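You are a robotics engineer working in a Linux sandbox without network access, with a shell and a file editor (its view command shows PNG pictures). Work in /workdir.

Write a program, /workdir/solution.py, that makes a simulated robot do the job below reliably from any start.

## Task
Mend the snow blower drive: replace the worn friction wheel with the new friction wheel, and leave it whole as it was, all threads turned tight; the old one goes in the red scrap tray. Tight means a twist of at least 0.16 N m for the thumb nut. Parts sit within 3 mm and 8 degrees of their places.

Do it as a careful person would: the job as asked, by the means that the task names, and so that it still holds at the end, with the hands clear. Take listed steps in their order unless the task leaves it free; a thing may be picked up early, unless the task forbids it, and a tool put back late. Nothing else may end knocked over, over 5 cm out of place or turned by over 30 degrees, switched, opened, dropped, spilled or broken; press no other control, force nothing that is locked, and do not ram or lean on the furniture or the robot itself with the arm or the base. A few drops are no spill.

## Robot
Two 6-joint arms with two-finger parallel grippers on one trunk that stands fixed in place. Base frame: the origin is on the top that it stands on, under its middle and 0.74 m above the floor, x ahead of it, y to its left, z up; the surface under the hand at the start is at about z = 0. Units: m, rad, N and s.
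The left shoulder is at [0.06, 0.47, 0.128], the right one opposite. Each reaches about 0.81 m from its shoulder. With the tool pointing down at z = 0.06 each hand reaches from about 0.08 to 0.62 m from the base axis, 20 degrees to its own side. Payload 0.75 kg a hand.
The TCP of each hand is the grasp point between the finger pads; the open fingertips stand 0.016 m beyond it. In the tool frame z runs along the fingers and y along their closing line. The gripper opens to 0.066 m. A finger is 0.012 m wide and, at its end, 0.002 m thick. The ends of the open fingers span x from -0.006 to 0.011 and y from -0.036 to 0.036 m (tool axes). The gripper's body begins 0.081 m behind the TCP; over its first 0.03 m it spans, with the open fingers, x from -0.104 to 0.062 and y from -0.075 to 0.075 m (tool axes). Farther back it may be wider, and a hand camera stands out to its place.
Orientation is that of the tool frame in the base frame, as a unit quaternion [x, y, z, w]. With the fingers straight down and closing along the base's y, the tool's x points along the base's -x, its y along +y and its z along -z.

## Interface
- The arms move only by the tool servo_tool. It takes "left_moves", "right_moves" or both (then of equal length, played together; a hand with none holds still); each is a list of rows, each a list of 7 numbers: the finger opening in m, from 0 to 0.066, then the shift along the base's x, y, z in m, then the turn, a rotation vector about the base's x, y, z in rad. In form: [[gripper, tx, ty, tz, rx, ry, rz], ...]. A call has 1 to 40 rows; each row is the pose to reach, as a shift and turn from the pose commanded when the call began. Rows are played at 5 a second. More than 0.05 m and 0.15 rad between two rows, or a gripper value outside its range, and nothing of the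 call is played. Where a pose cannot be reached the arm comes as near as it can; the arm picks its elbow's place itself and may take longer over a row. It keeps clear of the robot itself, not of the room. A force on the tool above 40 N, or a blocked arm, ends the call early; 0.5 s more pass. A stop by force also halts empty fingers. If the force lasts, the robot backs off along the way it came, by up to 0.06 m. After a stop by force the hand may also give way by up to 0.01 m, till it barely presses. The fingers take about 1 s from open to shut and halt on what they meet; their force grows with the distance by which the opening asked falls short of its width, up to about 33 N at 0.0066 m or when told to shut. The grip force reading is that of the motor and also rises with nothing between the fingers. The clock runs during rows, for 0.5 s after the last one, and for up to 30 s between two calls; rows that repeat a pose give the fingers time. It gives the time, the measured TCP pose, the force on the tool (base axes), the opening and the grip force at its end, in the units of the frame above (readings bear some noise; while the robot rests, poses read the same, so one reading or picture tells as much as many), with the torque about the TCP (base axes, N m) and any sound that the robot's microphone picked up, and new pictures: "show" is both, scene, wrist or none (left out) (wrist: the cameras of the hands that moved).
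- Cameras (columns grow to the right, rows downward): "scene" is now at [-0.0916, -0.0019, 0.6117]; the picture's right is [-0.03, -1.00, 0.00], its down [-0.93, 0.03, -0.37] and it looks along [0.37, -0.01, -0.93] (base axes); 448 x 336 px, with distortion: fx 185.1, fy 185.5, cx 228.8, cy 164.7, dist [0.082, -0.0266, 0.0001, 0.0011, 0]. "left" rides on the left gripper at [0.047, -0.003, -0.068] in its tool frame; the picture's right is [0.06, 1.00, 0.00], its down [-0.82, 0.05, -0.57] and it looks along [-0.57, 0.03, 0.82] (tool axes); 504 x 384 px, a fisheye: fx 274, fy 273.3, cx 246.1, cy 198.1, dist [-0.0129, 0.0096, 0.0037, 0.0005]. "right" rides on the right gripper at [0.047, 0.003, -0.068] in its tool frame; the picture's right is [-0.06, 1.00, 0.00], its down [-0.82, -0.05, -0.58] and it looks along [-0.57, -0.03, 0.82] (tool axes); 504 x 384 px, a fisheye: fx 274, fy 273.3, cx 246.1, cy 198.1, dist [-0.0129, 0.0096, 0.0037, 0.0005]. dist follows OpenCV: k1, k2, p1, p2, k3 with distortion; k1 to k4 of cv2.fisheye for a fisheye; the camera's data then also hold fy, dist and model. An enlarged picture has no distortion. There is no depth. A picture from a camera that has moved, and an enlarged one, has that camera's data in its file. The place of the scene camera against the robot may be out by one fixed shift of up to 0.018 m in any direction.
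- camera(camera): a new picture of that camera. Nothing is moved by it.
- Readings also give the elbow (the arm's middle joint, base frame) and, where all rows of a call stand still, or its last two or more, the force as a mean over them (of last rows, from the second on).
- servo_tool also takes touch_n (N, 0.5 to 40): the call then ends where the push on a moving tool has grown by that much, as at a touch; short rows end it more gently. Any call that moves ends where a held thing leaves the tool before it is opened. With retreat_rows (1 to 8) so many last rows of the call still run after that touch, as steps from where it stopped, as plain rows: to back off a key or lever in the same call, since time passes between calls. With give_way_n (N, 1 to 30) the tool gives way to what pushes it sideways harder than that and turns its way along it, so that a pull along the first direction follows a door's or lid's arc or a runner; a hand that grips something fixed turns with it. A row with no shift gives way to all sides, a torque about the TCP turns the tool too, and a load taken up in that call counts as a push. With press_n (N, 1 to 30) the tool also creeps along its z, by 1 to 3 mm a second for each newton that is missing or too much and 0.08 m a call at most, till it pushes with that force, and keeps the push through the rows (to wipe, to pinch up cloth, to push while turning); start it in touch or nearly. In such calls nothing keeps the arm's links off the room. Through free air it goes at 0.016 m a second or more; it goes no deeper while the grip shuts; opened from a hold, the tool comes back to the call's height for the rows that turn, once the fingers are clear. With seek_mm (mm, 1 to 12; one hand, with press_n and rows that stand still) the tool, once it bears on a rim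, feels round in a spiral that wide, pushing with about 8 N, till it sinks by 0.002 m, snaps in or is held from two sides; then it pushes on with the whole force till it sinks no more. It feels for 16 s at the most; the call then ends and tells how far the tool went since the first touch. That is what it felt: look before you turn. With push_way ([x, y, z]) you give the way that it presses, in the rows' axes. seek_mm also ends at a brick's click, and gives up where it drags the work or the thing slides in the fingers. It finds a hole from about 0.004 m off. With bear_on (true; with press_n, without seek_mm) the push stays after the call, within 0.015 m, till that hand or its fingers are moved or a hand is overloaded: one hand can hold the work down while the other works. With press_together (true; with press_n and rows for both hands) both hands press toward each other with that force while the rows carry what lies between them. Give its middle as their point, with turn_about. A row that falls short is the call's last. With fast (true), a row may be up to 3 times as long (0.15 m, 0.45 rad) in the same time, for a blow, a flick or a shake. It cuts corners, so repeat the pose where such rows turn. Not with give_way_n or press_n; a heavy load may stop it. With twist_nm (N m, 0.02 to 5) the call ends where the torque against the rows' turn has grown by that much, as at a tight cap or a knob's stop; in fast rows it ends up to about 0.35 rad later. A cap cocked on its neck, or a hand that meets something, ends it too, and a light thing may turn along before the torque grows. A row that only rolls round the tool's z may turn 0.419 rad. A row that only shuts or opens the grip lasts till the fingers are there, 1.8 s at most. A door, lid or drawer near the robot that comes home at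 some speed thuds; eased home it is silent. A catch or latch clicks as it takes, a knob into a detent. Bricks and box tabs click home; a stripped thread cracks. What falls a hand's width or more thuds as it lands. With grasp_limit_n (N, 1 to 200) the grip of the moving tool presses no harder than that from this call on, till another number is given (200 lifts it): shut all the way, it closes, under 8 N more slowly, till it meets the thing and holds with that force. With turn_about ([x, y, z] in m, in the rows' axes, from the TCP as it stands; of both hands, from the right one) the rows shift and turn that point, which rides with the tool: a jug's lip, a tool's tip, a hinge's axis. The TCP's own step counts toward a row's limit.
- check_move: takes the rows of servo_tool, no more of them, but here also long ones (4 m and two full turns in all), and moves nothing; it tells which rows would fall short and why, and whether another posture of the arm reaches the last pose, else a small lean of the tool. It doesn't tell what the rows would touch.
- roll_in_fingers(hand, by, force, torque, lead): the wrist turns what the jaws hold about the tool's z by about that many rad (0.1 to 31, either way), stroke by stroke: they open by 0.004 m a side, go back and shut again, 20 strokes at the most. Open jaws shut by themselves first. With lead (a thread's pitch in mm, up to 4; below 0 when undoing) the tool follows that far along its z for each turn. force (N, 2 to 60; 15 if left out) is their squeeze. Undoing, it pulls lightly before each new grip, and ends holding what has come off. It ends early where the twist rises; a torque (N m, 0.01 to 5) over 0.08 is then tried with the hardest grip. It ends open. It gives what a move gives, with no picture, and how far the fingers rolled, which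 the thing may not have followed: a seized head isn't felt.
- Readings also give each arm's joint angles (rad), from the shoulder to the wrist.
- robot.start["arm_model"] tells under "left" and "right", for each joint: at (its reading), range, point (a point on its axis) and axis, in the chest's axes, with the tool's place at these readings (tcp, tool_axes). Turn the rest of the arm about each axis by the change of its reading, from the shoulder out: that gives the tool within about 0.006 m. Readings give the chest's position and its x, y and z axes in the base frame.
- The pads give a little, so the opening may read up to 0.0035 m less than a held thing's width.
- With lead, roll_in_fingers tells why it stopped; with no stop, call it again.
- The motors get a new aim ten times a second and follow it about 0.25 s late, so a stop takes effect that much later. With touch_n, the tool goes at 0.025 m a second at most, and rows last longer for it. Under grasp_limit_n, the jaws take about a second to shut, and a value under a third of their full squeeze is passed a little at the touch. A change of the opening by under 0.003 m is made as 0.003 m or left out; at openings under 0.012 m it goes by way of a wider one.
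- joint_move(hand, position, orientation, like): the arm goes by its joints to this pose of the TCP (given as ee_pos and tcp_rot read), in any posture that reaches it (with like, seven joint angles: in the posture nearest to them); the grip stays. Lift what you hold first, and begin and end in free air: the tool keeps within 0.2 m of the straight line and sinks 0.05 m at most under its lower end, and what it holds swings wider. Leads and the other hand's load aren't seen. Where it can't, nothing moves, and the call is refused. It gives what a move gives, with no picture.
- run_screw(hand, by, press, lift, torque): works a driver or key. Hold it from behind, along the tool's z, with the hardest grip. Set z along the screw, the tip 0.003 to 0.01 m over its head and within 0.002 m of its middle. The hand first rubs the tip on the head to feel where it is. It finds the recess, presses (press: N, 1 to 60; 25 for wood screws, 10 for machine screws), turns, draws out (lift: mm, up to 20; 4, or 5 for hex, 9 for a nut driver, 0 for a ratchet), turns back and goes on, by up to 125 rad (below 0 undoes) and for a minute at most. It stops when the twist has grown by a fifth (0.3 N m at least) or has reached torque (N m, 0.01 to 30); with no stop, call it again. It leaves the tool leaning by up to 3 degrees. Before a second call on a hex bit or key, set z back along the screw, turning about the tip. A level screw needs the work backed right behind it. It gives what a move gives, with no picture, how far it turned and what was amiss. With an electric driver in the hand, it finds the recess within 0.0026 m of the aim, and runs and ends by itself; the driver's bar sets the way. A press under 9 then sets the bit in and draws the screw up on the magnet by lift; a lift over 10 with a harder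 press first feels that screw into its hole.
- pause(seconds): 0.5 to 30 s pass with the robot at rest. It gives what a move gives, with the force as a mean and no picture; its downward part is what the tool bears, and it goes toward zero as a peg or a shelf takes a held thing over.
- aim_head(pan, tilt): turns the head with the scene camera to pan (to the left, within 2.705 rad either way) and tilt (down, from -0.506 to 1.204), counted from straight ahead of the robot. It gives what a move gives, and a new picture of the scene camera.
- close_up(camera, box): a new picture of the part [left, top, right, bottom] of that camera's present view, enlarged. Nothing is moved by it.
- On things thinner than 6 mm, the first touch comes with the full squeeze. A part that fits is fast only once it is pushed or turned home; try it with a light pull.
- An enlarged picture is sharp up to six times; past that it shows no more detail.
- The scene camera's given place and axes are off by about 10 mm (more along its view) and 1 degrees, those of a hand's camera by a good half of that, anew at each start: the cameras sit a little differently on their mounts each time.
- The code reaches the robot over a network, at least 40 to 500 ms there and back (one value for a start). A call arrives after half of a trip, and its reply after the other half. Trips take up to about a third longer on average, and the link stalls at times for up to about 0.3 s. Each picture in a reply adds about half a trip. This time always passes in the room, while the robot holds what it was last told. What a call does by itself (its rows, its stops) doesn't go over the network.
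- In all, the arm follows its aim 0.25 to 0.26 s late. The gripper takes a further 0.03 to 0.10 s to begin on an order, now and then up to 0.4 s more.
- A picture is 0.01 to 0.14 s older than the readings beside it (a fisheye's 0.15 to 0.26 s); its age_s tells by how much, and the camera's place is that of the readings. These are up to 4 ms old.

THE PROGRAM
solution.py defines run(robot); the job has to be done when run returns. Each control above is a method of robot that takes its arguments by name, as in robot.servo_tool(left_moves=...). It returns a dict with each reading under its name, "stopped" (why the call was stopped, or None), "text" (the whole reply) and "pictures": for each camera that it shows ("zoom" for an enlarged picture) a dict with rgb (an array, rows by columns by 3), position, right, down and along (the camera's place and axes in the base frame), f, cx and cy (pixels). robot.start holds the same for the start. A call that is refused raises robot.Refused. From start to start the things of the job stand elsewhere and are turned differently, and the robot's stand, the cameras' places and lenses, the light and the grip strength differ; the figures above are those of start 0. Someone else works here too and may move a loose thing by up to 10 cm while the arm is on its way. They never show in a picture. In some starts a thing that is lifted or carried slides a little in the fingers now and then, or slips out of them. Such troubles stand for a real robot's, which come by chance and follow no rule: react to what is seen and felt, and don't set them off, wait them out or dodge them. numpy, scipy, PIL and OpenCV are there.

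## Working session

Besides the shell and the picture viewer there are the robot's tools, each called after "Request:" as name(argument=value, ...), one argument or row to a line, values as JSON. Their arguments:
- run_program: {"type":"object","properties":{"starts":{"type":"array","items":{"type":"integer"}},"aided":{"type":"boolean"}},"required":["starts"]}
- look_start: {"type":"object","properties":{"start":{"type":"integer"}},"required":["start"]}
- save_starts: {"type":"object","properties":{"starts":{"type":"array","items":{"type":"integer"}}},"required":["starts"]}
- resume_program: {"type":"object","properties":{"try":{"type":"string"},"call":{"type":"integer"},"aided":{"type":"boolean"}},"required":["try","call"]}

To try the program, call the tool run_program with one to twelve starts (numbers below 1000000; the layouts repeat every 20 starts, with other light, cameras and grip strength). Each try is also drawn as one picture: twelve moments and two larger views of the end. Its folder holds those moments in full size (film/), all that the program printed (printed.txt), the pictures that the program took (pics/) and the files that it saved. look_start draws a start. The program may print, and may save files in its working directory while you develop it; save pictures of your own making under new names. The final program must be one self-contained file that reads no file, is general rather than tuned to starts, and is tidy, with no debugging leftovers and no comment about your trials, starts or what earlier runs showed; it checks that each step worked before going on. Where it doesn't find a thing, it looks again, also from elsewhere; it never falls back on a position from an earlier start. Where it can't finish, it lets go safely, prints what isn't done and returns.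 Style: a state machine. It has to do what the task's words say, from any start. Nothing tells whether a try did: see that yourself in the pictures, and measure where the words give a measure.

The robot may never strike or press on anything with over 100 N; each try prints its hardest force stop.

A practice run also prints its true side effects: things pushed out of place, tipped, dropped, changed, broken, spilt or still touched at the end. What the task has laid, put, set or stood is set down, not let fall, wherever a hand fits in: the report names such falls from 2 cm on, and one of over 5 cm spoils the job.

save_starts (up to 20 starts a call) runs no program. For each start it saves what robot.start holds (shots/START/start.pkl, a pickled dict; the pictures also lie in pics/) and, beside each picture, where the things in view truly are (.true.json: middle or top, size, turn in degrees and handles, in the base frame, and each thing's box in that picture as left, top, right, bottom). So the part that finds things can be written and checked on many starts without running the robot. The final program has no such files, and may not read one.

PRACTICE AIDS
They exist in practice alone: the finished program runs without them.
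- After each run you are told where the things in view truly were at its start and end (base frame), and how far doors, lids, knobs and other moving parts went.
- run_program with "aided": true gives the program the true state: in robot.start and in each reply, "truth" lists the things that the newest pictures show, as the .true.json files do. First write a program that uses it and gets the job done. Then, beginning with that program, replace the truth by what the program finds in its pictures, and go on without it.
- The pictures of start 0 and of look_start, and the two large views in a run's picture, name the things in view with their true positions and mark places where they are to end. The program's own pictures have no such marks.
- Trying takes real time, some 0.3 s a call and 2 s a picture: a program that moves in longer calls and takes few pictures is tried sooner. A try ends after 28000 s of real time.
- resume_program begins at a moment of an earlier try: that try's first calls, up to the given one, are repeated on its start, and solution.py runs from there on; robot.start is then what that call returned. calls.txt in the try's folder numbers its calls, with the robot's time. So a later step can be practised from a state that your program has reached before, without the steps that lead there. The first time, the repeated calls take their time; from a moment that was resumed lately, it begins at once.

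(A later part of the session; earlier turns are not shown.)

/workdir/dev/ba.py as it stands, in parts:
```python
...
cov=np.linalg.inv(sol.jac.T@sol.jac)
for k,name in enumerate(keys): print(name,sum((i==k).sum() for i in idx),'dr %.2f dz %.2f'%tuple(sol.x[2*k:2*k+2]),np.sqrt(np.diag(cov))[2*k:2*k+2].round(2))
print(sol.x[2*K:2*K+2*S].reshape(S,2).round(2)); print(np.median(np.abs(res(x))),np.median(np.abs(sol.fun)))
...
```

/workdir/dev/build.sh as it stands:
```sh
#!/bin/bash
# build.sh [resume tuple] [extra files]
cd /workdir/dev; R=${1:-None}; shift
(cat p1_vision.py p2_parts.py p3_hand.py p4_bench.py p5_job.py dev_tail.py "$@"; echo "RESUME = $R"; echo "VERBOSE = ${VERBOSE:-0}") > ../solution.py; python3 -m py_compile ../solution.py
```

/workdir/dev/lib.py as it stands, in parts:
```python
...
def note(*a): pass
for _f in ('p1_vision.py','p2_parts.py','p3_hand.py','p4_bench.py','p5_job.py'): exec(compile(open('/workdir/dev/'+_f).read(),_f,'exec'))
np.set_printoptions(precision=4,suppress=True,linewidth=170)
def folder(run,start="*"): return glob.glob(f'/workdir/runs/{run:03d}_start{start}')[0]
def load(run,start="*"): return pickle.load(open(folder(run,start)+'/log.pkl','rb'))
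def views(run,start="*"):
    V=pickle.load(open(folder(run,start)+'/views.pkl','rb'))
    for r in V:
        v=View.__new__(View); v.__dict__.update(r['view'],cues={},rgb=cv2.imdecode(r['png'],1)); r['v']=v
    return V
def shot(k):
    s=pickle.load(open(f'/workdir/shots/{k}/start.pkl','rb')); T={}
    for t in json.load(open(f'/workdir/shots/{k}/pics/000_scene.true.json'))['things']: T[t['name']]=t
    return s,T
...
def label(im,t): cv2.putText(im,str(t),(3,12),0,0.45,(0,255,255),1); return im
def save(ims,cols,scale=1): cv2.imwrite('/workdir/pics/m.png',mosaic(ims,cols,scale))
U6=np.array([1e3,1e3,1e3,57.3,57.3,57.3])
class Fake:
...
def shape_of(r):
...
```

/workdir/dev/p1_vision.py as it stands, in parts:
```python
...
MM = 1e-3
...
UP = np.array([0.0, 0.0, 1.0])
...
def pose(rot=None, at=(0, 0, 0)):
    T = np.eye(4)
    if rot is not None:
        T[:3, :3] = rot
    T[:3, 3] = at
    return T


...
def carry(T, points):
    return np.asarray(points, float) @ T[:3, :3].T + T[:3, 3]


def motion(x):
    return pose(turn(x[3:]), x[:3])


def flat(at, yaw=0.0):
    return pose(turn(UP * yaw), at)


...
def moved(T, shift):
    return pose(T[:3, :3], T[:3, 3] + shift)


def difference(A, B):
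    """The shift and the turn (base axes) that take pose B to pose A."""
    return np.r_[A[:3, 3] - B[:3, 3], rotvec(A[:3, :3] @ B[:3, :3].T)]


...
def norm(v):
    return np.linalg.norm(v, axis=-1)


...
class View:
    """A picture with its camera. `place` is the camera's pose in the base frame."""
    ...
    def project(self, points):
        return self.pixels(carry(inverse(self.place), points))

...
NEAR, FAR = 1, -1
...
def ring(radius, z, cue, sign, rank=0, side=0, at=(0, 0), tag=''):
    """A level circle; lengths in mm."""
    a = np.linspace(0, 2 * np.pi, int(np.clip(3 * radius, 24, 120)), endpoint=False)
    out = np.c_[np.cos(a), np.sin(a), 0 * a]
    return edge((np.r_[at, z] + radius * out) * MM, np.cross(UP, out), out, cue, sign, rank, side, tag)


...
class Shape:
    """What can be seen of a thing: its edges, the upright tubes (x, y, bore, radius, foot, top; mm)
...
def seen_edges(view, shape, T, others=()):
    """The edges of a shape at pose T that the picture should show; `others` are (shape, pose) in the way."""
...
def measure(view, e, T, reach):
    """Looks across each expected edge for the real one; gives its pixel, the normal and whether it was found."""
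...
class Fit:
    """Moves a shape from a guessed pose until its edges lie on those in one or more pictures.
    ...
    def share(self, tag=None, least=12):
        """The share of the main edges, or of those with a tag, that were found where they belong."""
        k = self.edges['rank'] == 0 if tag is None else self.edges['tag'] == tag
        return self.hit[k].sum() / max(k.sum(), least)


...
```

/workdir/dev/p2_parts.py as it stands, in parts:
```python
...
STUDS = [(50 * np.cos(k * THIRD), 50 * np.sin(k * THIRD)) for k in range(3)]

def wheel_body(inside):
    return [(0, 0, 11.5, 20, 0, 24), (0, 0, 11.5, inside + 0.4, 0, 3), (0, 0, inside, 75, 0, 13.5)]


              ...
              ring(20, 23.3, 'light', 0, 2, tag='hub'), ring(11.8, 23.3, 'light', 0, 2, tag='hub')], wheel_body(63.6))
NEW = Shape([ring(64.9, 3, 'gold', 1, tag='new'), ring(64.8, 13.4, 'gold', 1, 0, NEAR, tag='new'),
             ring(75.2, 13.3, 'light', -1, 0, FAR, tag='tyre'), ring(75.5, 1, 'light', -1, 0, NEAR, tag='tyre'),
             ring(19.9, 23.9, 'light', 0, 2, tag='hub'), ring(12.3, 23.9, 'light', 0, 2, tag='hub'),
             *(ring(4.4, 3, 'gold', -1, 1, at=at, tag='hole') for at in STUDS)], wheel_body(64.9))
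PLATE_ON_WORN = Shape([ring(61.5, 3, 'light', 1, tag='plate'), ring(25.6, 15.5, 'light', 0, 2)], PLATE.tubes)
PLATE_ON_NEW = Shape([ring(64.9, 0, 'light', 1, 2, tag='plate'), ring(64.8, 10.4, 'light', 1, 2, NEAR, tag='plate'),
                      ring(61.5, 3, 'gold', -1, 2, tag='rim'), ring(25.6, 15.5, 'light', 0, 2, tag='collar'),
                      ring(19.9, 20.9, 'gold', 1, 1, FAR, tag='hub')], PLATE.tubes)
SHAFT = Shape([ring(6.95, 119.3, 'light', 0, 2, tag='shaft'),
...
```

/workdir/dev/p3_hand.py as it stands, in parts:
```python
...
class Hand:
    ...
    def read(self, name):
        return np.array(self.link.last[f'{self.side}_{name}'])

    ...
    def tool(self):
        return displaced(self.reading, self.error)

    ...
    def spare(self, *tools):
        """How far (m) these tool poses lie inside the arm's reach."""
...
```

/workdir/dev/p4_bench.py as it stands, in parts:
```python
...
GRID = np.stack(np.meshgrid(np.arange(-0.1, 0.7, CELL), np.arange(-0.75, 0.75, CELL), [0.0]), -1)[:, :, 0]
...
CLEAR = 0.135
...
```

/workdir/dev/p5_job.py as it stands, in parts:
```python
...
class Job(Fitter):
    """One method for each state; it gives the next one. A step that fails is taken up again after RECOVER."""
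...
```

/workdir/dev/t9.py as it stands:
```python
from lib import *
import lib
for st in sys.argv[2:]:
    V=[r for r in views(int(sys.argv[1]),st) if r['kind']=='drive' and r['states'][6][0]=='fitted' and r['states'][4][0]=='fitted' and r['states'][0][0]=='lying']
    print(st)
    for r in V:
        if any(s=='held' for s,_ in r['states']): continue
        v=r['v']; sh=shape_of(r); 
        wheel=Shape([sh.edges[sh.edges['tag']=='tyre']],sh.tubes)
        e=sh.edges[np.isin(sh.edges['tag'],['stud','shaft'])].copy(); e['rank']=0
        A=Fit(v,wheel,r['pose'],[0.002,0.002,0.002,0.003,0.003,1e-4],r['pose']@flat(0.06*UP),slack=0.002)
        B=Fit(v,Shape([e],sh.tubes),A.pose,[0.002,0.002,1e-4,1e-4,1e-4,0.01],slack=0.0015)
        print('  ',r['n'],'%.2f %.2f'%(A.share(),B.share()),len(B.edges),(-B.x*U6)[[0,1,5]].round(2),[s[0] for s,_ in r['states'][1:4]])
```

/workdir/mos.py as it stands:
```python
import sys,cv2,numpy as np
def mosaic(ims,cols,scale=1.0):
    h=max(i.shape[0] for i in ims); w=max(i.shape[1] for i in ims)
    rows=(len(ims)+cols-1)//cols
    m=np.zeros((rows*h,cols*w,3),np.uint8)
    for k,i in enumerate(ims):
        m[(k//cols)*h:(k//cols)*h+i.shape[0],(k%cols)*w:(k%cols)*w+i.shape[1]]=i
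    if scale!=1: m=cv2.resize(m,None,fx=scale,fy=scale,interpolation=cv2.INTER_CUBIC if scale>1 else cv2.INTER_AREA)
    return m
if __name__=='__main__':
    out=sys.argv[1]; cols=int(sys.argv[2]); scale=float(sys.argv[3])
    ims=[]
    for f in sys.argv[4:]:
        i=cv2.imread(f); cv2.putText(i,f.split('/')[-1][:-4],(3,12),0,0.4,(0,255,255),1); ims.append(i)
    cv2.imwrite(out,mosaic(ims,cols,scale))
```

```bash
cd /workdir/dev; python3 - <<'E'
s=open('p2_parts.py').read()
s=s.replace("ring(64.9, 3, 'gold', 1, tag='new')","ring(64.1, 3, 'gold', 1, tag='new')").replace("ring(75.2, 13.3, 'light', -1, 0, FAR, tag='tyre'), ring(75.5, 1, 'light', -1, 0, NEAR, tag='tyre')","ring(75.1, 10.9, 'light', -1, 0, FAR, tag='tyre'), ring(75.2, 1.5, 'light', -1, 0, NEAR, tag='tyre')")
s=s.replace("ring(64.9, 0, 'light', 1, 2, tag='plate')","ring(63.8, 0, 'light', 1, 2, tag='plate')").replace("ring(61.5, 3, 'gold', -1, 2, tag='rim')","ring(61.2, 2.5, 'gold', -1, 2, tag='rim')").replace("ring(19.9, 20.9, 'gold', 1, 1, FAR, tag='hub')","ring(19.8, 20.2, 'gold', 1, 1, FAR, tag='hub')")
s=s.replace("def wheel_body(inside):\n    return [(0, 0, 11.5, 20, 0, 24), (0, 0, 11.5, inside + 0.4, 0, 3), (0, 0, inside, 75, 0, 13.5)]","def wheel_body(inside):\n    return [(0, 0, 11.5, 20, 0, 24), (0, 0, 11.5, inside + 0.4, 0, 3), (0, 0, inside, 73, 0, 13.5)]").replace("wheel_body(64.9)","wheel_body(64.1)")
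open('p2_parts.py','w').write(s)
E
cat > ba2.py <<'E'
# ring radii/heights of a loose or held part; the keys named in argv are held fixed
from lib import *
from scipy.optimize import least_squares
run=int(sys.argv[1]); part=int(sys.argv[2]); fixed=sys.argv[3].split(','); obs=[]
for st in sys.argv[4:]:
    V=[r for r in views(run,st) if r['kind'] in('holes','held') and r['part']==part and 'pose' in r and r['hit'].mean()>0.7]
    for r in V[-9:]:
        v=r['v']; sh=shape_of(r); f=Fit(v,sh,r['pose'],[0.003,0.003,0.004,0.03,0.03,0.02],slack=0.002)
        e=seen_edges(v,sh,f.pose); uv,nr,fd=measure(v,e,f.pose,3.5)
        obs.append((v,f.pose,e[fd],uv[fd],nr[fd])); 
def key(e): return [f"{t}|{0 if t=='hole' else a:.1f}|{z*1e3:.1f}" for t,a,z in zip(e['tag'],norm(e['at'][:,:2])*1e3,e['at'][:,2])]
keys=sorted({k for o in obs for k in key(o[2])}); K=len(keys); idx=[np.array([keys.index(k) for k in key(o[2])]) for o in obs]
W=np.repeat([30 if k in fixed else 0.05 for k in keys],2)
def res(x):
    P=x[:2*K].reshape(K,2); out=[]
    for (v,T,e,uv,nr),i,d in zip(obs,idx,x[2*K:].reshape(-1,6)):
        out.append(((v.project(carry(T@motion(d*MM*np.array([1,1,1,10,10,10])),e['at']+(P[i,0:1]*e['out']+P[i,1:2]*UP)*MM))-uv)*nr).sum(1))
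    return np.r_[np.concatenate(out),x[:2*K]*W,x[2*K:]*0.05]
x=np.zeros(2*K+6*len(obs)); sol=least_squares(res,x,loss='soft_l1',f_scale=0.3,max_nfev=20); cov=np.linalg.inv(sol.jac.T@sol.jac)
for k,name in enumerate(keys): print(name,sum((i==k).sum() for i in idx),'dr %.2f dz %.2f'%tuple(sol.x[2*k:2*k+2]),np.sqrt(np.diag(cov))[2*k:2*k+2].round(2))
print(len(obs),np.median(np.abs(res(x))),np.median(np.abs(sol.fun))); print(sol.x[2*K:].reshape(-1,6)[:,2].round(1))
E
python3 ba2.py 22 6 'tyre|75.1|10.9' 0 2 3 5 8
```

```text
hole|0.0|3.0 2645 dr 0.07 dz -1.03 [0.02 0.15]
hub|12.3|23.9 1257 dr 0.27 dz -0.09 [0.03 0.16]
hub|19.9|23.9 1700 dr -0.16 dz -0.43 [0.03 0.16]
new|64.1|3.0 2909 dr -0.16 dz -0.12 [0.07 0.14]
new|64.8|13.4 125 dr -0.84 dz 0.24 [0.32 0.6 ]
tyre|75.1|10.9 1751 dr 0.31 dz 0.00 [0.1  0.03]
tyre|75.2|1.5 117 dr 0.51 dz 1.36 [0.31 0.68]
41 0.45413769787108005 0.28634547464975646
[-3.8 -0.1 -0.1  0.1  0.3  0.5  0.5  0.5  0.8  1.6  0.2  0.2  0.5  0.3  0.3  0.4  0.4  2.   0.   0.1  0.3  0.3  0.5  0.5  0.4 -0.1 -0.3  0.1  0.1  0.2  0.2  0.3  0.6
  6.5  0.1  0.3  0.4  0.4  0.3  0.3  0.2]
```

```bash
cd /workdir/dev; python3 - <<'E'
s=open('p2_parts.py').read()
old=s[s.index("NEW = Shape("):s.index("PLATE_ON_WORN")]
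new='''NEW = Shape([ring(64, 3, 'gold', 1, tag='new'), ring(64, 13.4, 'gold', 1, 0, NEAR, tag='new'),
             ring(75.2, 10.9, 'light', -1, 0, FAR, tag='tyre'), ring(75.4, 2, 'light', -1, 0, NEAR, tag='tyre'),
             ring(19.75, 23.6, 'light', 0, 2, tag='hub'), ring(12.5, 23.8, 'light', 0, 2, tag='hub'),
             *(ring(4.45, 2.3, 'gold', -1, 1, at=at, tag='hole') for at in STUDS)], wheel_body(64))
'''
s=s.replace(old,new).replace("ring(64.8, 10.4, 'light', 1, 2, NEAR, tag='plate')","ring(64, 10.4, 'light', 1, 2, NEAR, tag='plate')")
open('p2_parts.py','w').write(s)
E
cat > t10.py <<'E'
from lib import *
for st in sys.argv[2:]:
    out=[]
    for r in views(int(sys.argv[1]),st):
        if r['kind']=='drive' and r['states'][6][0]=='fitted' and not any(s=='held' for s,_ in r['states']):
            v=r['v']; sh=shape_of(r)
            f=Fit(v,sh,r['drive'],0.005*np.array([0.6,0.6,0.6,3,3,3]),pose(None,v.tool[:3,3]),0.005)
            d=difference(f.pose@flat(0.07*UP),r['pose']@flat(0.07*UP))*U6
            out.append((f.share(),f.share('collar'),f.share('rim'),f.share('plate'),norm(d[:2]),d[2]))
    o=np.array(out); print(st,len(o),'min',o.min(0).round(2),'max',o.max(0).round(2))
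E
python3 t10.py 22 0 2 3 5 8; python3 t9.py 22 0 >/dev/null; ./build.sh
```

```text
0 12 min [0.97 0.   0.   0.   0.22 0.83] max [1.   0.96 0.   0.98 0.61 2.35]
2 10 min [0.93 0.   0.   0.   0.25 1.14] max [1.   0.92 0.   0.98 0.85 2.46]
3 14 min [0.93 0.   0.   0.   0.02 0.91] max [1.   0.97 0.   0.93 0.47 2.34]
5 12 min [0.89 0.   0.   0.   0.3  0.78] max [1.   0.96 0.   0.94 0.64 2.37]
8 9 min [0.96 0.   0.   0.   0.35 0.7 ] max [1.   0.94 0.   0.85 0.67 2.34]
```

Request:
run_program(
  starts=[1,4,6,7,9,10,11,12,13,14,15,16],
  aided=true,
)

```text
start 1: the program ran to its end; ended at 1687 s after 888 calls; force stops 0; side effects: none; picture: runs/024_start1/film.png
truly, at the start (base frame, m): new friction wheel middle [0.189, -0.258, 0.012], turned 61.0 degrees; clamp plate middle [0.29, 0.0, 0.061], turned -90.0 degrees; thumb nut middle [0.34, 0.0, 0.073], turned -90.0 degrees; thumb nut middle [0.265, 0.043, 0.073], turned -90.0 degrees; thumb nut middle [0.265, -0.043, 0.073], turned -90.0 degrees; ball bearing middle [0.29, 0.0, 0.111], turned -90.0 degrees; worn friction wheel middle [0.29, 0.0, 0.062], turned -90.0 degrees; scrap top [0.28, 0.27, 0.004], turned -90.0 degrees; leaflet middle [0.517, 0.139, 0.133], turned -87.0 degrees; red scrap tray middle [0.28, 0.27, 0.013], turned -90.0 degrees
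truly, at the end (base frame, m): new friction wheel middle [0.29, 0.0, 0.062], turned 31.0 degrees; clamp plate middle [0.29, 0.0, 0.061], turned -90.0 degrees; thumb nut middle [0.34, 0.0, 0.073], turned -39.0 degrees; thumb nut middle [0.265, 0.043, 0.073], turned -98.0 degrees; thumb nut middle [0.265, -0.043, 0.073], turned -99.0 degrees; ball bearing middle [0.29, 0.0, 0.111], turned -89.0 degrees; worn friction wheel middle [0.277, 0.268, 0.016], turned -121.0 degrees; scrap top [0.28, 0.27, 0.004], turned -90.0 degrees; red scrap tray middle [0.28, 0.27, 0.013], turned -90.0 degrees
0:SURVEY 30:PULL_BEARIN 62:UNDO_NUTS 155:UNDO_NUTS 235:UNDO_NUTS 316:UNDO_NUTS 316:LIFT_PLATE 357:SCRAP_WHEEL 400:SCRAP_WHEEL 400:FIT_WHEEL 459:FIT_PLATE 502:SCREW_NUTS 543:SCREW_NUTS 608:SCREW_NUTS 647:SCREW_NUTS 710:SCREW_NUTS 763:SCREW_NUTS 827:SCREW_NUTS 827:FIT_BEARING 860:PUSH_BEARIN 882:INSPECT wall 601

start 4: the program ran to its end; ended at 1763 s after 861 calls; force stops 0; side effects: none; picture: runs/024_start4/film.png
truly, at the start (base frame, m): new friction wheel middle [0.192, -0.284, 0.012], turned -155.0 degrees; clamp plate middle [0.24, 0.0, 0.061], turned -90.0 degrees; thumb nut middle [0.29, 0.0, 0.073], turned -90.0 degrees; thumb nut middle [0.215, 0.043, 0.073], turned -90.0 degrees; thumb nut middle [0.215, -0.043, 0.073], turned -90.0 degrees; ball bearing middle [0.24, 0.0, 0.111], turned -90.0 degrees; worn friction wheel middle [0.24, 0.0, 0.062], turned -90.0 degrees; scrap top [0.23, 0.27, 0.004], turned -90.0 degrees; leaflet middle [0.463, 0.149, 0.133], turned -88.0 degrees; red scrap tray middle [0.23, 0.27, 0.013], turned -90.0 degrees
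truly, at the end (base frame, m): new friction wheel middle [0.24, -0.001, 0.062], turned -91.0 degrees; clamp plate middle [0.24, -0.001, 0.061], turned -91.0 degrees; thumb nut middle [0.29, 0.0, 0.073], turned -113.0 degrees; thumb nut middle [0.215, 0.043, 0.073], turned -132.0 degrees; thumb nut middle [0.215, -0.043, 0.073], turned -101.0 degrees; ball bearing middle [0.24, 0.0, 0.111], turned -89.0 degrees; worn friction wheel middle [0.231, 0.271, 0.016], turned -119.0 degrees; scrap top [0.23, 0.27, 0.004], turned -90.0 degrees; red scrap tray middle [0.23, 0.27, 0.013], turned -90.0 degrees; leaflet middle [0.463, 0.149, 0.133], turned -88.0 degrees
0:SURVEY 31:PULL_BEARIN 65:UNDO_NUTS 154:UNDO_NUTS 235:UNDO_NUTS 314:UNDO_NUTS 314:LIFT_PLATE 354:SCRAP_WHEEL 391:SCRAP_WHEEL 391:FIT_WHEEL 444:FIT_PLATE 492:SCREW_NUTS 526:SCREW_NUTS 589:SCREW_NUTS 630:SCREW_NUTS 692:SCREW_NUTS 736:SCREW_NUTS 799:SCREW_NUTS 799:FIT_BEARING 831:PUSH_BEARIN 855:INSPECT wall 629

start 6: the program ran to its end; ended at 1998 s after 979 calls; force stops 0; side effects: none; picture: runs/024_start6/film.png
truly, at the start (base frame, m): new friction wheel middle [0.193, -0.207, 0.012], turned -52.0 degrees; clamp plate middle [0.24, 0.0, 0.061], turned -90.0 degrees; thumb nut middle [0.29, 0.0, 0.073], turned -90.0 degrees; thumb nut middle [0.215, 0.043, 0.073], turned -90.0 degrees; thumb nut middle [0.215, -0.043, 0.073], turned -90.0 degrees; ball bearing middle [0.24, 0.0, 0.111], turned -90.0 degrees; worn friction wheel middle [0.24, 0.0, 0.062], turned -90.0 degrees; scrap top [0.23, 0.27, 0.004], turned -90.0 degrees; leaflet middle [0.483, 0.251, 0.133], turned -86.0 degrees; red scrap tray middle [0.23, 0.27, 0.013], turned -90.0 degrees
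truly, at the end (base frame, m): new friction wheel middle [0.24, 0.001, 0.062], turned -90.0 degrees; clamp plate middle [0.24, 0.0, 0.061], turned -89.0 degrees; thumb nut middle [0.29, 0.0, 0.073], turned -131.0 degrees; thumb nut middle [0.215, 0.043, 0.073], turned 29.0 degrees; thumb nut middle [0.215, -0.043, 0.073], turned -104.0 degrees; ball bearing middle [0.24, 0.0, 0.111], turned -93.0 degrees; worn friction wheel middle [0.229, 0.274, 0.016], turned -110.0 degrees; scrap top [0.23, 0.27, 0.004], turned -90.0 degrees; red scrap tray middle [0.23, 0.27, 0.013], turned -90.0 degrees; leaflet middle [0.483, 0.251, 0.133], turned -86.0 degrees
0:SURVEY 30:PULL_BEARIN 66:UNDO_NUTS 155:UNDO_NUTS 252:UNDO_NUTS 328:UNDO_NUTS 328:LIFT_PLATE 364:SCRAP_WHEEL 401:SCRAP_WHEEL 401:FIT_WHEEL 461:FIT_PLATE 500:SCREW_NUTS 622:SCREW_NUTS 685:SCREW_NUTS 745:SCREW_NUTS 814:SCREW_NUTS 848:SCREW_NUTS 911:SCREW_NUTS 911:FIT_BEARING 949:PUSH_BEARIN 973:INSPECT wall 709

start 7: the program ran to its end; ended at 1583 s after 858 calls; force stops 0; side effects: none; picture: runs/024_start7/film.png
truly, at the start (base frame, m): new friction wheel middle [0.236, -0.288, 0.012], turned 33.0 degrees; clamp plate middle [0.29, 0.0, 0.061], turned -90.0 degrees; thumb nut middle [0.34, 0.0, 0.073], turned -90.0 degrees; thumb nut middle [0.265, 0.043, 0.073], turned -90.0 degrees; thumb nut middle [0.265, -0.043, 0.073], turned -90.0 degrees; ball bearing middle [0.29, 0.0, 0.111], turned -90.0 degrees; worn friction wheel middle [0.29, 0.0, 0.062], turned -90.0 degrees; scrap top [0.28, 0.27, 0.004], turned -90.0 degrees; leaflet middle [0.507, 0.214, 0.133], turned -86.0 degrees; red scrap tray middle [0.28, 0.27, 0.013], turned -90.0 degrees
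truly, at the end (base frame, m): new friction wheel middle [0.29, 0.0, 0.062], turned 29.0 degrees; clamp plate middle [0.29, -0.001, 0.061], turned -91.0 degrees; thumb nut middle [0.34, 0.0, 0.073], turned -54.0 degrees; thumb nut middle [0.265, 0.043, 0.073], turned -96.0 degrees; thumb nut middle [0.265, -0.043, 0.073], turned -99.0 degrees; ball bearing middle [0.29, 0.0, 0.111], turned -90.0 degrees; worn friction wheel middle [0.276, 0.267, 0.016], turned -132.0 degrees; scrap top [0.28, 0.27, 0.004], turned -90.0 degrees; red scrap tray middle [0.28, 0.27, 0.013], turned -90.0 degrees; leaflet middle [0.507, 0.214, 0.133], turned -86.0 degrees
While trying to lift the clamp plate off: the clamp plate slipped out of the fingers.
    328 servo:588 < move:619 < rise:643 < lift_off:1177 < take:1258 < take_off:1504 < lift_plate:1518 < run:1480 F[-1.2,-1.5,-1.6] T[0.01,-0.03,0.0] w0.0 row 6 (right hand): the held thing left the tool 
0:SURVEY 30:PULL_BEARIN 63:UNDO_NUTS 150:UNDO_NUTS 230:UNDO_NUTS 309:UNDO_NUTS 309:LIFT_PLATE 328:RECOVER 334:LIFT_PLATE 370:SCRAP_WHEEL 411:SCRAP_WHEEL 411:FIT_WHEEL 462:FIT_PLATE 498:SCREW_NUTS 536:SCREW_NUTS 604:SCREW_NUTS 641:SCREW_NUTS 700:SCREW_NUTS 735:SCREW_NUTS 795:SCREW_NUTS 795:FIT_BEARING 828:PUSH_BEARIN 852:INSPECT wall 581

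start 9: the program ran to its end; ended at 1547 s after 915 calls; force stops 0; side effects: none; picture: runs/024_start9/film.png
truly, at the start (base frame, m): new friction wheel middle [0.207, -0.291, 0.012], turned -125.0 degrees; clamp plate middle [0.29, 0.05, 0.061], turned -90.0 degrees; thumb nut middle [0.34, 0.05, 0.073], turned -90.0 degrees; thumb nut middle [0.265, 0.093, 0.073], turned -90.0 degrees; thumb nut middle [0.265, 0.007, 0.073], turned -90.0 degrees; ball bearing middle [0.29, 0.05, 0.111], turned -90.0 degrees; worn friction wheel middle [0.29, 0.05, 0.062], turned -90.0 degrees; scrap top [0.28, 0.32, 0.004], turned -90.0 degrees; red scrap tray middle [0.28, 0.32, 0.013], turned -90.0 degrees; leaflet middle [0.54, 0.29, 0.133], turned -89.0 degrees
truly, at the end (base frame, m): new friction wheel middle [0.29, 0.049, 0.062], turned 30.0 degrees; clamp plate middle [0.29, 0.05, 0.061], turned -89.0 degrees; thumb nut middle [0.34, 0.05, 0.073], turned -52.0 degrees; thumb nut middle [0.265, 0.093, 0.073], turned -114.0 degrees; thumb nut middle [0.265, 0.007, 0.073], turned -108.0 degrees; ball bearing middle [0.29, 0.05, 0.111], turned -92.0 degrees; worn friction wheel middle [0.278, 0.319, 0.016], turned -41.0 degrees; scrap top [0.28, 0.32, 0.004], turned -90.0 degrees; red scrap tray middle [0.28, 0.32, 0.013], turned -90.0 degrees; leaflet middle [0.54, 0.29, 0.133], turned -89.0 degrees
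0:SURVEY 28:PULL_BEARIN 62:UNDO_NUTS 152:UNDO_NUTS 231:UNDO_NUTS 314:UNDO_NUTS 314:LIFT_PLATE 351:SCRAP_WHEEL 387:SCRAP_WHEEL 387:FIT_WHEEL 445:FIT_PLATE 492:SCREW_NUTS 538:SCREW_NUTS 612:SCREW_NUTS 693:SCREW_NUTS 756:SCREW_NUTS 792:SCREW_NUTS 857:SCREW_NUTS 857:FIT_BEARING 894:PUSH_BEARIN 910:INSPECT wall 596

start 10: the program ran to its end; ended at 1614 s after 889 calls; force stops 0; side effects: none; picture: runs/024_start10/film.png
truly, at the start (base frame, m): new friction wheel middle [0.088, -0.245, 0.012], turned 174.0 degrees; clamp plate middle [0.24, 0.0, 0.061], turned -90.0 degrees; thumb nut middle [0.29, 0.0, 0.073], turned -90.0 degrees; thumb nut middle [0.215, 0.043, 0.073], turned -90.0 degrees; thumb nut middle [0.215, -0.043, 0.073], turned -90.0 degrees; ball bearing middle [0.24, 0.0, 0.111], turned -90.0 degrees; worn friction wheel middle [0.24, 0.0, 0.062], turned -90.0 degrees; scrap top [0.23, 0.27, 0.004], turned -90.0 degrees; leaflet middle [0.478, 0.259, 0.133], turned -87.0 degrees; red scrap tray middle [0.23, 0.27, 0.013], turned -90.0 degrees
truly, at the end (base frame, m): new friction wheel middle [0.24, 0.0, 0.062], turned 150.0 degrees; clamp plate middle [0.24, 0.0, 0.061], turned -90.0 degrees; thumb nut middle [0.29, 0.0, 0.073], turned -169.0 degrees; thumb nut middle [0.215, 0.043, 0.073], turned -111.0 degrees; thumb nut middle [0.215, -0.043, 0.073], turned -116.0 degrees; ball bearing middle [0.24, 0.0, 0.111], turned -89.0 degrees; worn friction wheel middle [0.231, 0.272, 0.016], turned -108.0 degrees; scrap top [0.23, 0.27, 0.004], turned -90.0 degrees; red scrap tray middle [0.23, 0.27, 0.013], turned -90.0 degrees; leaflet middle [0.478, 0.259, 0.133], turned -87.0 degrees
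0:SURVEY 30:PULL_BEARIN 64:UNDO_NUTS 152:UNDO_NUTS 235:UNDO_NUTS 316:UNDO_NUTS 316:LIFT_PLATE 352:SCRAP_WHEEL 389:SCRAP_WHEEL 389:FIT_WHEEL 447:FIT_PLATE 519:SCREW_NUTS 550:SCREW_NUTS 616:SCREW_NUTS 658:SCREW_NUTS 719:SCREW_NUTS 759:SCREW_NUTS 821:SCREW_NUTS 821:FIT_BEARING 857:PUSH_BEARIN 883:INSPECT wall 589

start 11: the program ran to its end; ended at 1624 s after 980 calls; force stops 0; side effects: none; picture: runs/024_start11/film.png
truly, at the start (base frame, m): new friction wheel middle [0.218, -0.355, 0.012], turned -75.0 degrees; clamp plate middle [0.24, 0.0, 0.061], turned -90.0 degrees; thumb nut middle [0.29, 0.0, 0.073], turned -90.0 degrees; thumb nut middle [0.215, 0.043, 0.073], turned -90.0 degrees; thumb nut middle [0.215, -0.043, 0.073], turned -90.0 degrees; ball bearing middle [0.24, 0.0, 0.111], turned -90.0 degrees; worn friction wheel middle [0.24, 0.0, 0.062], turned -90.0 degrees; scrap top [0.23, 0.27, 0.004], turned -90.0 degrees; red scrap tray middle [0.23, 0.27, 0.013], turned -90.0 degrees; leaflet middle [0.503, 0.316, 0.133], turned -89.0 degrees
truly, at the end (base frame, m): new friction wheel middle [0.24, 0.0, 0.062], turned -89.0 degrees; clamp plate middle [0.239, -0.001, 0.061], turned -90.0 degrees; thumb nut middle [0.29, 0.0, 0.073], turned 91.0 degrees; thumb nut middle [0.215, 0.043, 0.073], turned -11.0 degrees; thumb nut middle [0.215, -0.043, 0.073], turned -122.0 degrees; ball bearing middle [0.24, 0.0, 0.111], turned -90.0 degrees; worn friction wheel middle [0.23, 0.268, 0.016], turned -91.0 degrees; scrap top [0.23, 0.27, 0.004], turned -90.0 degrees; leaflet middle [0.503, 0.316, 0.133], turned -89.0 degrees; red scrap tray middle [0.23, 0.27, 0.013], turned -90.0 degrees
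0:SURVEY 30:PULL_BEARIN 60:UNDO_NUTS 146:UNDO_NUTS 237:UNDO_NUTS 317:UNDO_NUTS 317:LIFT_PLATE 358:SCRAP_WHEEL 396:SCRAP_WHEEL 396:FIT_WHEEL 455:FIT_PLATE 498:SCREW_NUTS 574:SCREW_NUTS 638:SCREW_NUTS 721:SCREW_NUTS 802:SCREW_NUTS 854:SCREW_NUTS 919:SCREW_NUTS 919:FIT_BEARING 954:PUSH_BEARIN 974:INSPECT wall 622

start 12: the program ran to its end; ended at 1569 s after 913 calls; force stops 0; side effects: none; picture: runs/024_start12/film.png
truly, at the start (base frame, m): new friction wheel middle [0.222, -0.208, 0.012], turned 115.0 degrees; clamp plate middle [0.34, -0.05, 0.061], turned -90.0 degrees; thumb nut middle [0.39, -0.05, 0.073], turned -90.0 degrees; thumb nut middle [0.315, -0.007, 0.073], turned -90.0 degrees; thumb nut middle [0.315, -0.093, 0.073], turned -90.0 degrees; ball bearing middle [0.34, -0.05, 0.111], turned -90.0 degrees; worn friction wheel middle [0.34, -0.05, 0.062], turned -90.0 degrees; scrap top [0.33, 0.22, 0.004], turned -90.0 degrees; red scrap tray middle [0.33, 0.22, 0.013], turned -90.0 degrees; leaflet middle [0.585, 0.123, 0.133], turned -97.0 degrees
truly, at the end (base frame, m): new friction wheel middle [0.34, -0.05, 0.062], turned 150.0 degrees; clamp plate middle [0.34, -0.05, 0.061], turned -90.0 degrees; thumb nut middle [0.39, -0.05, 0.073], turned -97.0 degrees; thumb nut middle [0.315, -0.007, 0.073], turned -179.0 degrees; thumb nut middle [0.315, -0.093, 0.073], turned -127.0 degrees; ball bearing middle [0.34, -0.05, 0.111], turned -90.0 degrees; worn friction wheel middle [0.329, 0.218, 0.016], turned -61.0 degrees; scrap top [0.33, 0.22, 0.004], turned -90.0 degrees; red scrap tray middle [0.33, 0.22, 0.013], turned -90.0 degrees
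0:SURVEY 28:PULL_BEARIN 62:UNDO_NUTS 164:UNDO_NUTS 248:UNDO_NUTS 327:UNDO_NUTS 327:LIFT_PLATE 362:SCRAP_WHEEL 404:SCRAP_WHEEL 404:FIT_WHEEL 458:FIT_PLATE 496:SCREW_NUTS 527:SCREW_NUTS 604:SCREW_NUTS 698:SCREW_NUTS 759:SCREW_NUTS 798:SCREW_NUTS 859:SCREW_NUTS 859:FIT_BEARING 892:PUSH_BEARIN 908:INSPECT wall 594

start 13: the program ran to its end; ended at 248 s after 139 calls; force stops 0; side effects: fw nut0 is still touched; picture: runs/024_start13/film.png
truly, at the start (base frame, m): new friction wheel middle [0.235, -0.223, 0.012], turned -36.0 degrees; clamp plate middle [0.29, 0.05, 0.061], turned -90.0 degrees; thumb nut middle [0.34, 0.05, 0.073], turned -90.0 degrees; thumb nut middle [0.265, 0.093, 0.073], turned -90.0 degrees; thumb nut middle [0.265, 0.007, 0.073], turned -90.0 degrees; ball bearing middle [0.29, 0.05, 0.111], turned -90.0 degrees; worn friction wheel middle [0.29, 0.05, 0.062], turned -90.0 degrees; scrap top [0.28, 0.32, 0.004], turned -90.0 degrees; red scrap tray middle [0.28, 0.32, 0.013], turned -90.0 degrees; leaflet middle [0.532, 0.342, 0.133], turned -80.0 degrees
truly, at the end (base frame, m): new friction wheel middle [0.235, -0.223, 0.012], turned -36.0 degrees; clamp plate middle [0.29, 0.05, 0.061], turned -90.0 degrees; thumb nut middle [0.341, 0.049, 0.153], turned -10.0 degrees; thumb nut middle [0.265, 0.093, 0.073], turned -90.0 degrees; thumb nut middle [0.265, 0.007, 0.073], turned -90.0 degrees; ball bearing middle [0.361, -0.108, 0.006], turned -110.0 degrees; worn friction wheel middle [0.29, 0.05, 0.062], turned -90.0 degrees; scrap top [0.28, 0.32, 0.004], turned -90.0 degrees; red scrap tray middle [0.28, 0.32, 0.013], turned -90.0 degrees; leaflet middle [0.532, 0.342, 0.133], turned -80.0 degrees
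While trying to take the thumb nuts off: there is no room for the thumb nut.
    136 park:1218 < undo_nuts:1513 < run:1480 F[1.1,-0.5,-2.0] T[-0.06,-0.01,-0.03] w25.2  
While trying to recover: there is no room for the thumb nut.
    138 park:1218 < recover:1579 < run:1480 F[-1.2,1.0,-1.8] T[-0.04,-0.06,-0.04] w25.2  
While trying to recover: there is no room for the thumb nut.
    139 park:1218 < recover:1579 < run:1480 F[-0.6,0.0,-1.6] T[-0.02,-0.06,-0.01] w25.2  
Not done: take the thumb nuts off
0:SURVEY 29:PULL_BEARIN 64:UNDO_NUTS 136:RECOVER 138:RECOVER 139:GIVE_UP wall 123

start 14: the program ran to its end; ended at 1650 s after 848 calls; force stops 0; side effects: none; picture: runs/024_start14/film.png
truly, at the start (base frame, m): new friction wheel middle [0.279, -0.272, 0.012], turned -32.0 degrees; clamp plate middle [0.29, -0.05, 0.061], turned -90.0 degrees; thumb nut middle [0.34, -0.05, 0.073], turned -90.0 degrees; thumb nut middle [0.265, -0.007, 0.073], turned -90.0 degrees; thumb nut middle [0.265, -0.093, 0.073], turned -90.0 degrees; ball bearing middle [0.29, -0.05, 0.111], turned -90.0 degrees; worn friction wheel middle [0.29, -0.05, 0.062], turned -90.0 degrees; scrap top [0.28, 0.22, 0.004], turned -90.0 degrees; leaflet middle [0.524, 0.121, 0.133], turned -93.0 degrees; red scrap tray middle [0.28, 0.22, 0.013], turned -90.0 degrees
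truly, at the end (base frame, m): new friction wheel middle [0.29, -0.051, 0.062], turned 30.0 degrees; clamp plate middle [0.29, -0.051, 0.061], turned -90.0 degrees; thumb nut middle [0.34, -0.05, 0.073], turned -118.0 degrees; thumb nut middle [0.265, -0.007, 0.073], turned -174.0 degrees; thumb nut middle [0.265, -0.093, 0.073], turned -128.0 degrees; ball bearing middle [0.29, -0.05, 0.111], turned -89.0 degrees; worn friction wheel middle [0.282, 0.221, 0.016], turned -54.0 degrees; scrap top [0.28, 0.22, 0.004], turned -90.0 degrees; red scrap tray middle [0.28, 0.22, 0.013], turned -90.0 degrees
0:SURVEY 29:PULL_BEARIN 63:UNDO_NUTS 150:UNDO_NUTS 235:UNDO_NUTS 314:UNDO_NUTS 314:LIFT_PLATE 353:SCRAP_WHEEL 394:SCRAP_WHEEL 394:FIT_WHEEL 451:FIT_PLATE 495:SCREW_NUTS 528:SCREW_NUTS 591:SCREW_NUTS 631:SCREW_NUTS 693:SCREW_NUTS 727:SCREW_NUTS 789:SCREW_NUTS 789:FIT_BEARING 825:PUSH_BEARIN 843:INSPECT wall 607

start 15: the program ran to its end; ended at 477 s after 215 calls; force stops 0; side effects: fw nut1 is still touched; picture: runs/024_start15/film.png
truly, at the start (base frame, m): new friction wheel middle [0.137, -0.295, 0.012], turned -136.0 degrees; clamp plate middle [0.29, 0.05, 0.061], turned -90.0 degrees; thumb nut middle [0.34, 0.05, 0.073], turned -90.0 degrees; thumb nut middle [0.265, 0.093, 0.073], turned -90.0 degrees; thumb nut middle [0.265, 0.007, 0.073], turned -90.0 degrees; ball bearing middle [0.29, 0.05, 0.111], turned -90.0 degrees; worn friction wheel middle [0.29, 0.05, 0.062], turned -90.0 degrees; scrap top [0.28, 0.32, 0.004], turned -90.0 degrees; red scrap tray middle [0.28, 0.32, 0.013], turned -90.0 degrees; leaflet middle [0.511, 0.388, 0.133], turned -93.0 degrees
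truly, at the end (base frame, m): new friction wheel middle [0.137, -0.295, 0.012], turned -136.0 degrees; clamp plate middle [0.29, 0.05, 0.061], turned -90.0 degrees; thumb nut middle [0.298, 0.607, 0.017], turned 160.0 degrees; thumb nut middle [0.268, 0.09, 0.149], turned -55.0 degrees; thumb nut middle [0.265, 0.007, 0.073], turned -90.0 degrees; ball bearing middle [0.306, 0.529, 0.006], turned 61.0 degrees; worn friction wheel middle [0.29, 0.05, 0.062], turned -90.0 degrees; scrap top [0.28, 0.32, 0.004], turned -90.0 degrees; red scrap tray middle [0.28, 0.32, 0.013], turned -90.0 degrees; leaflet middle [0.511, 0.388, 0.133], turned -93.0 degrees
While trying to take the thumb nuts off: there is no room for the thumb nut.
    212 park:1218 < undo_nuts:1513 < run:1480 F[-0.1,-0.8,-0.8] T[0.01,0.02,0.02] w25.5  
While trying to recover: there is no room for the thumb nut.
    214 park:1218 < recover:1579 < run:1480 F[-0.4,0.0,-1.8] T[-0.05,-0.02,0.09] w25.5  
While trying to recover: there is no room for the thumb nut.
    215 park:1218 < recover:1579 < run:1480 F[-0.6,0.2,-1.9] T[-0.06,-0.04,0.01] w25.5  
Not done: take the thumb nuts off
0:SURVEY 28:PULL_BEARIN 63:UNDO_NUTS 152:UNDO_NUTS 212:RECOVER 214:RECOVER 215:GIVE_UP wall 194

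start 16: the program ran to its end; ended at 1800 s after 881 calls; force stops 0; side effects: none; picture: runs/024_start16/film.png
truly, at the start (base frame, m): new friction wheel middle [0.101, -0.247, 0.012], turned -57.0 degrees; clamp plate middle [0.19, -0.05, 0.061], turned -90.0 degrees; thumb nut middle [0.24, -0.05, 0.073], turned -90.0 degrees; thumb nut middle [0.165, -0.007, 0.073], turned -90.0 degrees; thumb nut middle [0.165, -0.093, 0.073], turned -90.0 degrees; ball bearing middle [0.19, -0.05, 0.111], turned -90.0 degrees; worn friction wheel middle [0.19, -0.05, 0.062], turned -90.0 degrees; scrap top [0.18, 0.22, 0.004], turned -90.0 degrees; leaflet middle [0.428, 0.287, 0.133], turned -83.0 degrees; red scrap tray middle [0.18, 0.22, 0.013], turned -90.0 degrees
truly, at the end (base frame, m): new friction wheel middle [0.19, -0.051, 0.062], turned -91.0 degrees; clamp plate middle [0.19, -0.051, 0.061], turned -90.0 degrees; thumb nut middle [0.24, -0.05, 0.073], turned 117.0 degrees; thumb nut middle [0.165, -0.007, 0.073], turned -48.0 degrees; thumb nut middle [0.165, -0.093, 0.073], turned -117.0 degrees; ball bearing middle [0.19, -0.05, 0.111], turned -89.0 degrees; worn friction wheel middle [0.179, 0.22, 0.016], turned -151.0 degrees; scrap top [0.18, 0.22, 0.004], turned -90.0 degrees; leaflet middle [0.428, 0.287, 0.133], turned -83.0 degrees; red scrap tray middle [0.18, 0.22, 0.013], turned -90.0 degrees
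While trying to screw the thumb nuts on tight: the thumb nut slipped out of the fingers.
    720 servo:588 < move:619 < rise:643 < travel:993 < bring_over:1272 < place_nut:1395 < screw_nuts:1548 < run:1480 F[0.0,-0.9,-1.2] T[0.02,0.02,-0.05] w0.0 row 6 (right hand): the held thing left the tool 
0:SURVEY 26:PULL_BEARIN 59:UNDO_NUTS 144:UNDO_NUTS 237:UNDO_NUTS 315:UNDO_NUTS 315:LIFT_PLATE 351:SCRAP_WHEEL 390:SCRAP_WHEEL 390:FIT_WHEEL 449:FIT_PLATE 489:SCREW_NUTS 527:SCREW_NUTS 589:SCREW_NUTS 629:SCREW_NUTS 705:SCREW_NUTS 720:RECOVER 725:SCREW_NUTS 762:SCREW_NUTS 822:SCREW_NUTS 822:FIT_BEARING 857:PUSH_BEARIN 876:INSPECT wall 642
```

```bash
cd /workdir/runs; grep -H " feel " 024_start*/notes.txt | sed 's/024_start//; s/.notes.txt//' | grep -v "floor 88" | awk '{k=$1; sub(/:.*/,"",k); print}' | sed 's/ feel underside//; s/rim [0-9.]* floor//' | cut -c1-100 | awk '($3==63.5 && $2>66.8) || ($3==53.0 && $2>56) || ($3==50.0 && $2>56) || ($3==109.0 && $2>112) || $4!="[0.0,0.0]" || $5!="0.0"'; echo; grep -h " feel " 024_start*/notes.txt | awk '{print $8, $4}' | sort -n | awk '{a[$1]=a[$1]" "$2} END{for(k in a) print k":"a[k]}'
```

```text
1:746 68.9  63.5 [0.0,0.0] 0.0 [([0.264, -0.044, 0.085], -96.0, 0)]
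1:761 63.9  63.5 [1.2,0.0] 0.0 [([0.265, -0.043, 0.08], -97.0, 0)]
10:480 68.5  53.0 [0.0,0.0] 0.0 [([0.241, 0.001, 0.077], -90.0, 0)]
10:495 67.9  53.0 [0.0,0.0] 0.0 [([0.241, 0.001, 0.077], -90.0, 1)]
10:515 53.8  53.0 [0.0,0.0] 1.2 [([0.24, 0.001, 0.063], -89.0, 1)]
11:528 68.3  63.5 [0.0,0.0] 0.0 [([0.29, 0.0, 0.085], 91.0, 2)]
11:544 70.2  63.5 [1.2,0.0] 0.0 [([0.293, 0.001, 0.087], 91.0, 4)]
11:559 68.3  63.5 [0.6,1.0] 0.0 [([0.29, 0.0, 0.085], 91.0, 2)]
11:572 63.3  63.5 [-0.6,1.0] 0.0 [([0.29, 0.0, 0.08], 91.0, 0)]
11:672 69.0  63.5 [0.0,0.0] 0.0 [([0.215, 0.042, 0.085], 69.0, 2)]
11:682 69.0  63.5 [1.2,0.0] 0.0 [([0.216, 0.044, 0.085], 69.0, 2)]
11:697 71.0  63.5 [0.6,1.0] 0.0 [([0.217, 0.046, 0.087], 68.0, 3)]
11:710 70.7  63.5 [-0.6,1.0] 0.0 [([0.216, 0.046, 0.087], 69.0, 3)]
11:719 64.4  63.5 [-1.2,0.0] 0.0 [([0.215, 0.043, 0.08], 69.0, 0)]
11:836 68.8  63.5 [0.0,0.0] 0.0 [([0.215, -0.043, 0.085], -105.0, 1)]
11:852 64.4  63.5 [1.2,0.0] 0.0 [([0.215, -0.043, 0.08], -105.0, 0)]
12:636 69.7  63.5 [0.0,0.0] 0.0 [([0.315, -0.005, 0.087], -163.0, 2)]
12:651 68.3  63.5 [1.2,0.0] 0.0 [([0.315, -0.007, 0.085], -162.0, 1)]
12:666 70.2  63.5 [0.6,1.0] 0.0 [([0.316, -0.003, 0.087], -162.0, 5)]
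12:681 68.7  63.5 [-0.6,1.0] 0.0 [([0.314, -0.007, 0.085], -162.0, 0)]
12:696 64.0  63.5 [-1.2,0.0] 0.0 [([0.315, -0.007, 0.08], -162.0, 0)]
6:539 70.7  63.5 [0.0,0.0] 0.0 [([0.289, 0.003, 0.087], -128.0, 3)]
6:555 69.1  63.5 [1.2,0.0] 0.0 [([0.29, 0.001, 0.086], -129.0, 1)]
6:572 70.3  63.5 [0.6,1.0] 0.0 [([0.291, 0.003, 0.087], -129.0, 2)]
6:587 70.1  63.5 [-0.6,1.0] 0.0 [([0.289, 0.004, 0.087], -130.0, 3)]
6:605 69.7  63.5 [-1.2,0.0] 0.0 [([0.289, 0.004, 0.087], -130.0, 3)]
6:620 63.4  63.5 [-0.6,-1.0] 0.0 [([0.29, 0.0, 0.08], -130.0, 0)]
6:725 68.4  63.5 [0.0,0.0] 0.0 [([0.215, 0.044, 0.085], 52.0, 1)]
6:743 64.8  63.5 [1.2,0.0] 0.0 [([0.216, 0.045, 0.082], 49.0, 9)]
9:655 68.5  63.5 [0.0,0.0] 0.0 [([0.265, 0.093, 0.085], -112.0, 2)]
9:673 71.0  63.5 [1.2,0.0] 0.0 [([0.268, 0.091, 0.087], -113.0, 1)]
9:691 65.3  63.5 [0.6,1.0] 0.0 [([0.264, 0.094, 0.081], -114.0, 6)]

63.5: 62.6 62.8 62.8 63.0 63.3 63.3 63.4 63.4 63.5 63.7 63.7 63.7 63.8 63.9 63.9 63.9 64.0 64.1 64.1 64.3 64.3 64.4 64.4 64.4 64.5 64.5 64.7 64.8 64.9 65.3 68.3 68.3 68.3 68.4 68.5 68.7 68.8 68.9 69.0 69.0 69.1 69.7 69.7 70.1 70.2 70.2 70.3 70.7 70.7 71.0 71.0
88.0: 81.3 83.0 83.9 84.1 84.4 84.6 84.8 85.1 85.6 86.7
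109.0: 106.3 106.4 106.5 106.5 106.5 106.5 106.5 106.9 106.9 107.3
50.0: 49.0 49.5 49.6 49.6 49.7 49.8 49.8 49.9 50.2 50.3
53.0: 51.5 51.6 52.1 52.3 52.4 52.5 53.0 53.3 53.3 53.8 67.9 68.5
```

```bash
cd /workdir/dev; cat > room.py <<'E'
from lib import *
ims=[]
for a in sys.argv[1:]:
    run,st,n=a.split(':'); f=folder(int(run),st)
    S=pickle.load(open(f'{f}/state_{n}.pkl','rb')); j=Job(Fake(S['last']|{'arm_model':shot(0)[0]['arm_model']})) if 'arm_model' not in S['last'] else Job(Fake(S['last']))
    j.room,j.drive,j.tray=S['job']['room'],S['job']['drive'],S['job']['tray']
    sc=[o for _,_,o in load(int(run),st) if 'scene' in o.get('pictures',{})][-1]['pictures']['scene']; v=View(sc); v.place=moved(v.place,S['job']['scene_shift'])
    uv=v.project(GRID).astype(np.float32); top=cv2.remap(v.rgb[...,::-1].copy(),uv[...,0],uv[...,1],cv2.INTER_LINEAR)
    low,tall=j.room; im=top.copy(); nut=j.nuts[0]
    ok=(low>nut.radius+0.035)&(tall>0.125)&(norm(GRID-j.drive[:3,3])>0.17)
    im[ok]=im[ok]*0.6+np.array([0,100,0]); im[tall==0]=im[tall==0]*0.5+np.array([0,0,120])
    for h,col in zip(j.hands,((255,0,0),(255,0,255))):
        reach=np.zeros(low.shape,np.uint8)
        for i in range(0,low.shape[0],2):
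            for k in range(0,low.shape[1],2):
                t=nut.tool(flat(GRID[i,k]),0); reach[i:i+2,k:k+2]=h.spare(t,moved(t,CLEAR*UP))>0.04
        cv2.drawContours(im,cv2.findContours(reach,cv2.RETR_LIST,cv2.CHAIN_APPROX_NONE)[0],-1,col,1)
    ims.append(label(cv2.resize(np.ascontiguousarray(im.transpose(1,0,2)[::-1,::-1]),None,fx=2,fy=2),a)); ims.append(cv2.resize(v.rgb[...,::-1],(600,450))[:320])
save(ims,2,1.2)
E
python3 room.py 24:13:64 24:15:63 24:9:62
```

```text
(no output)
```

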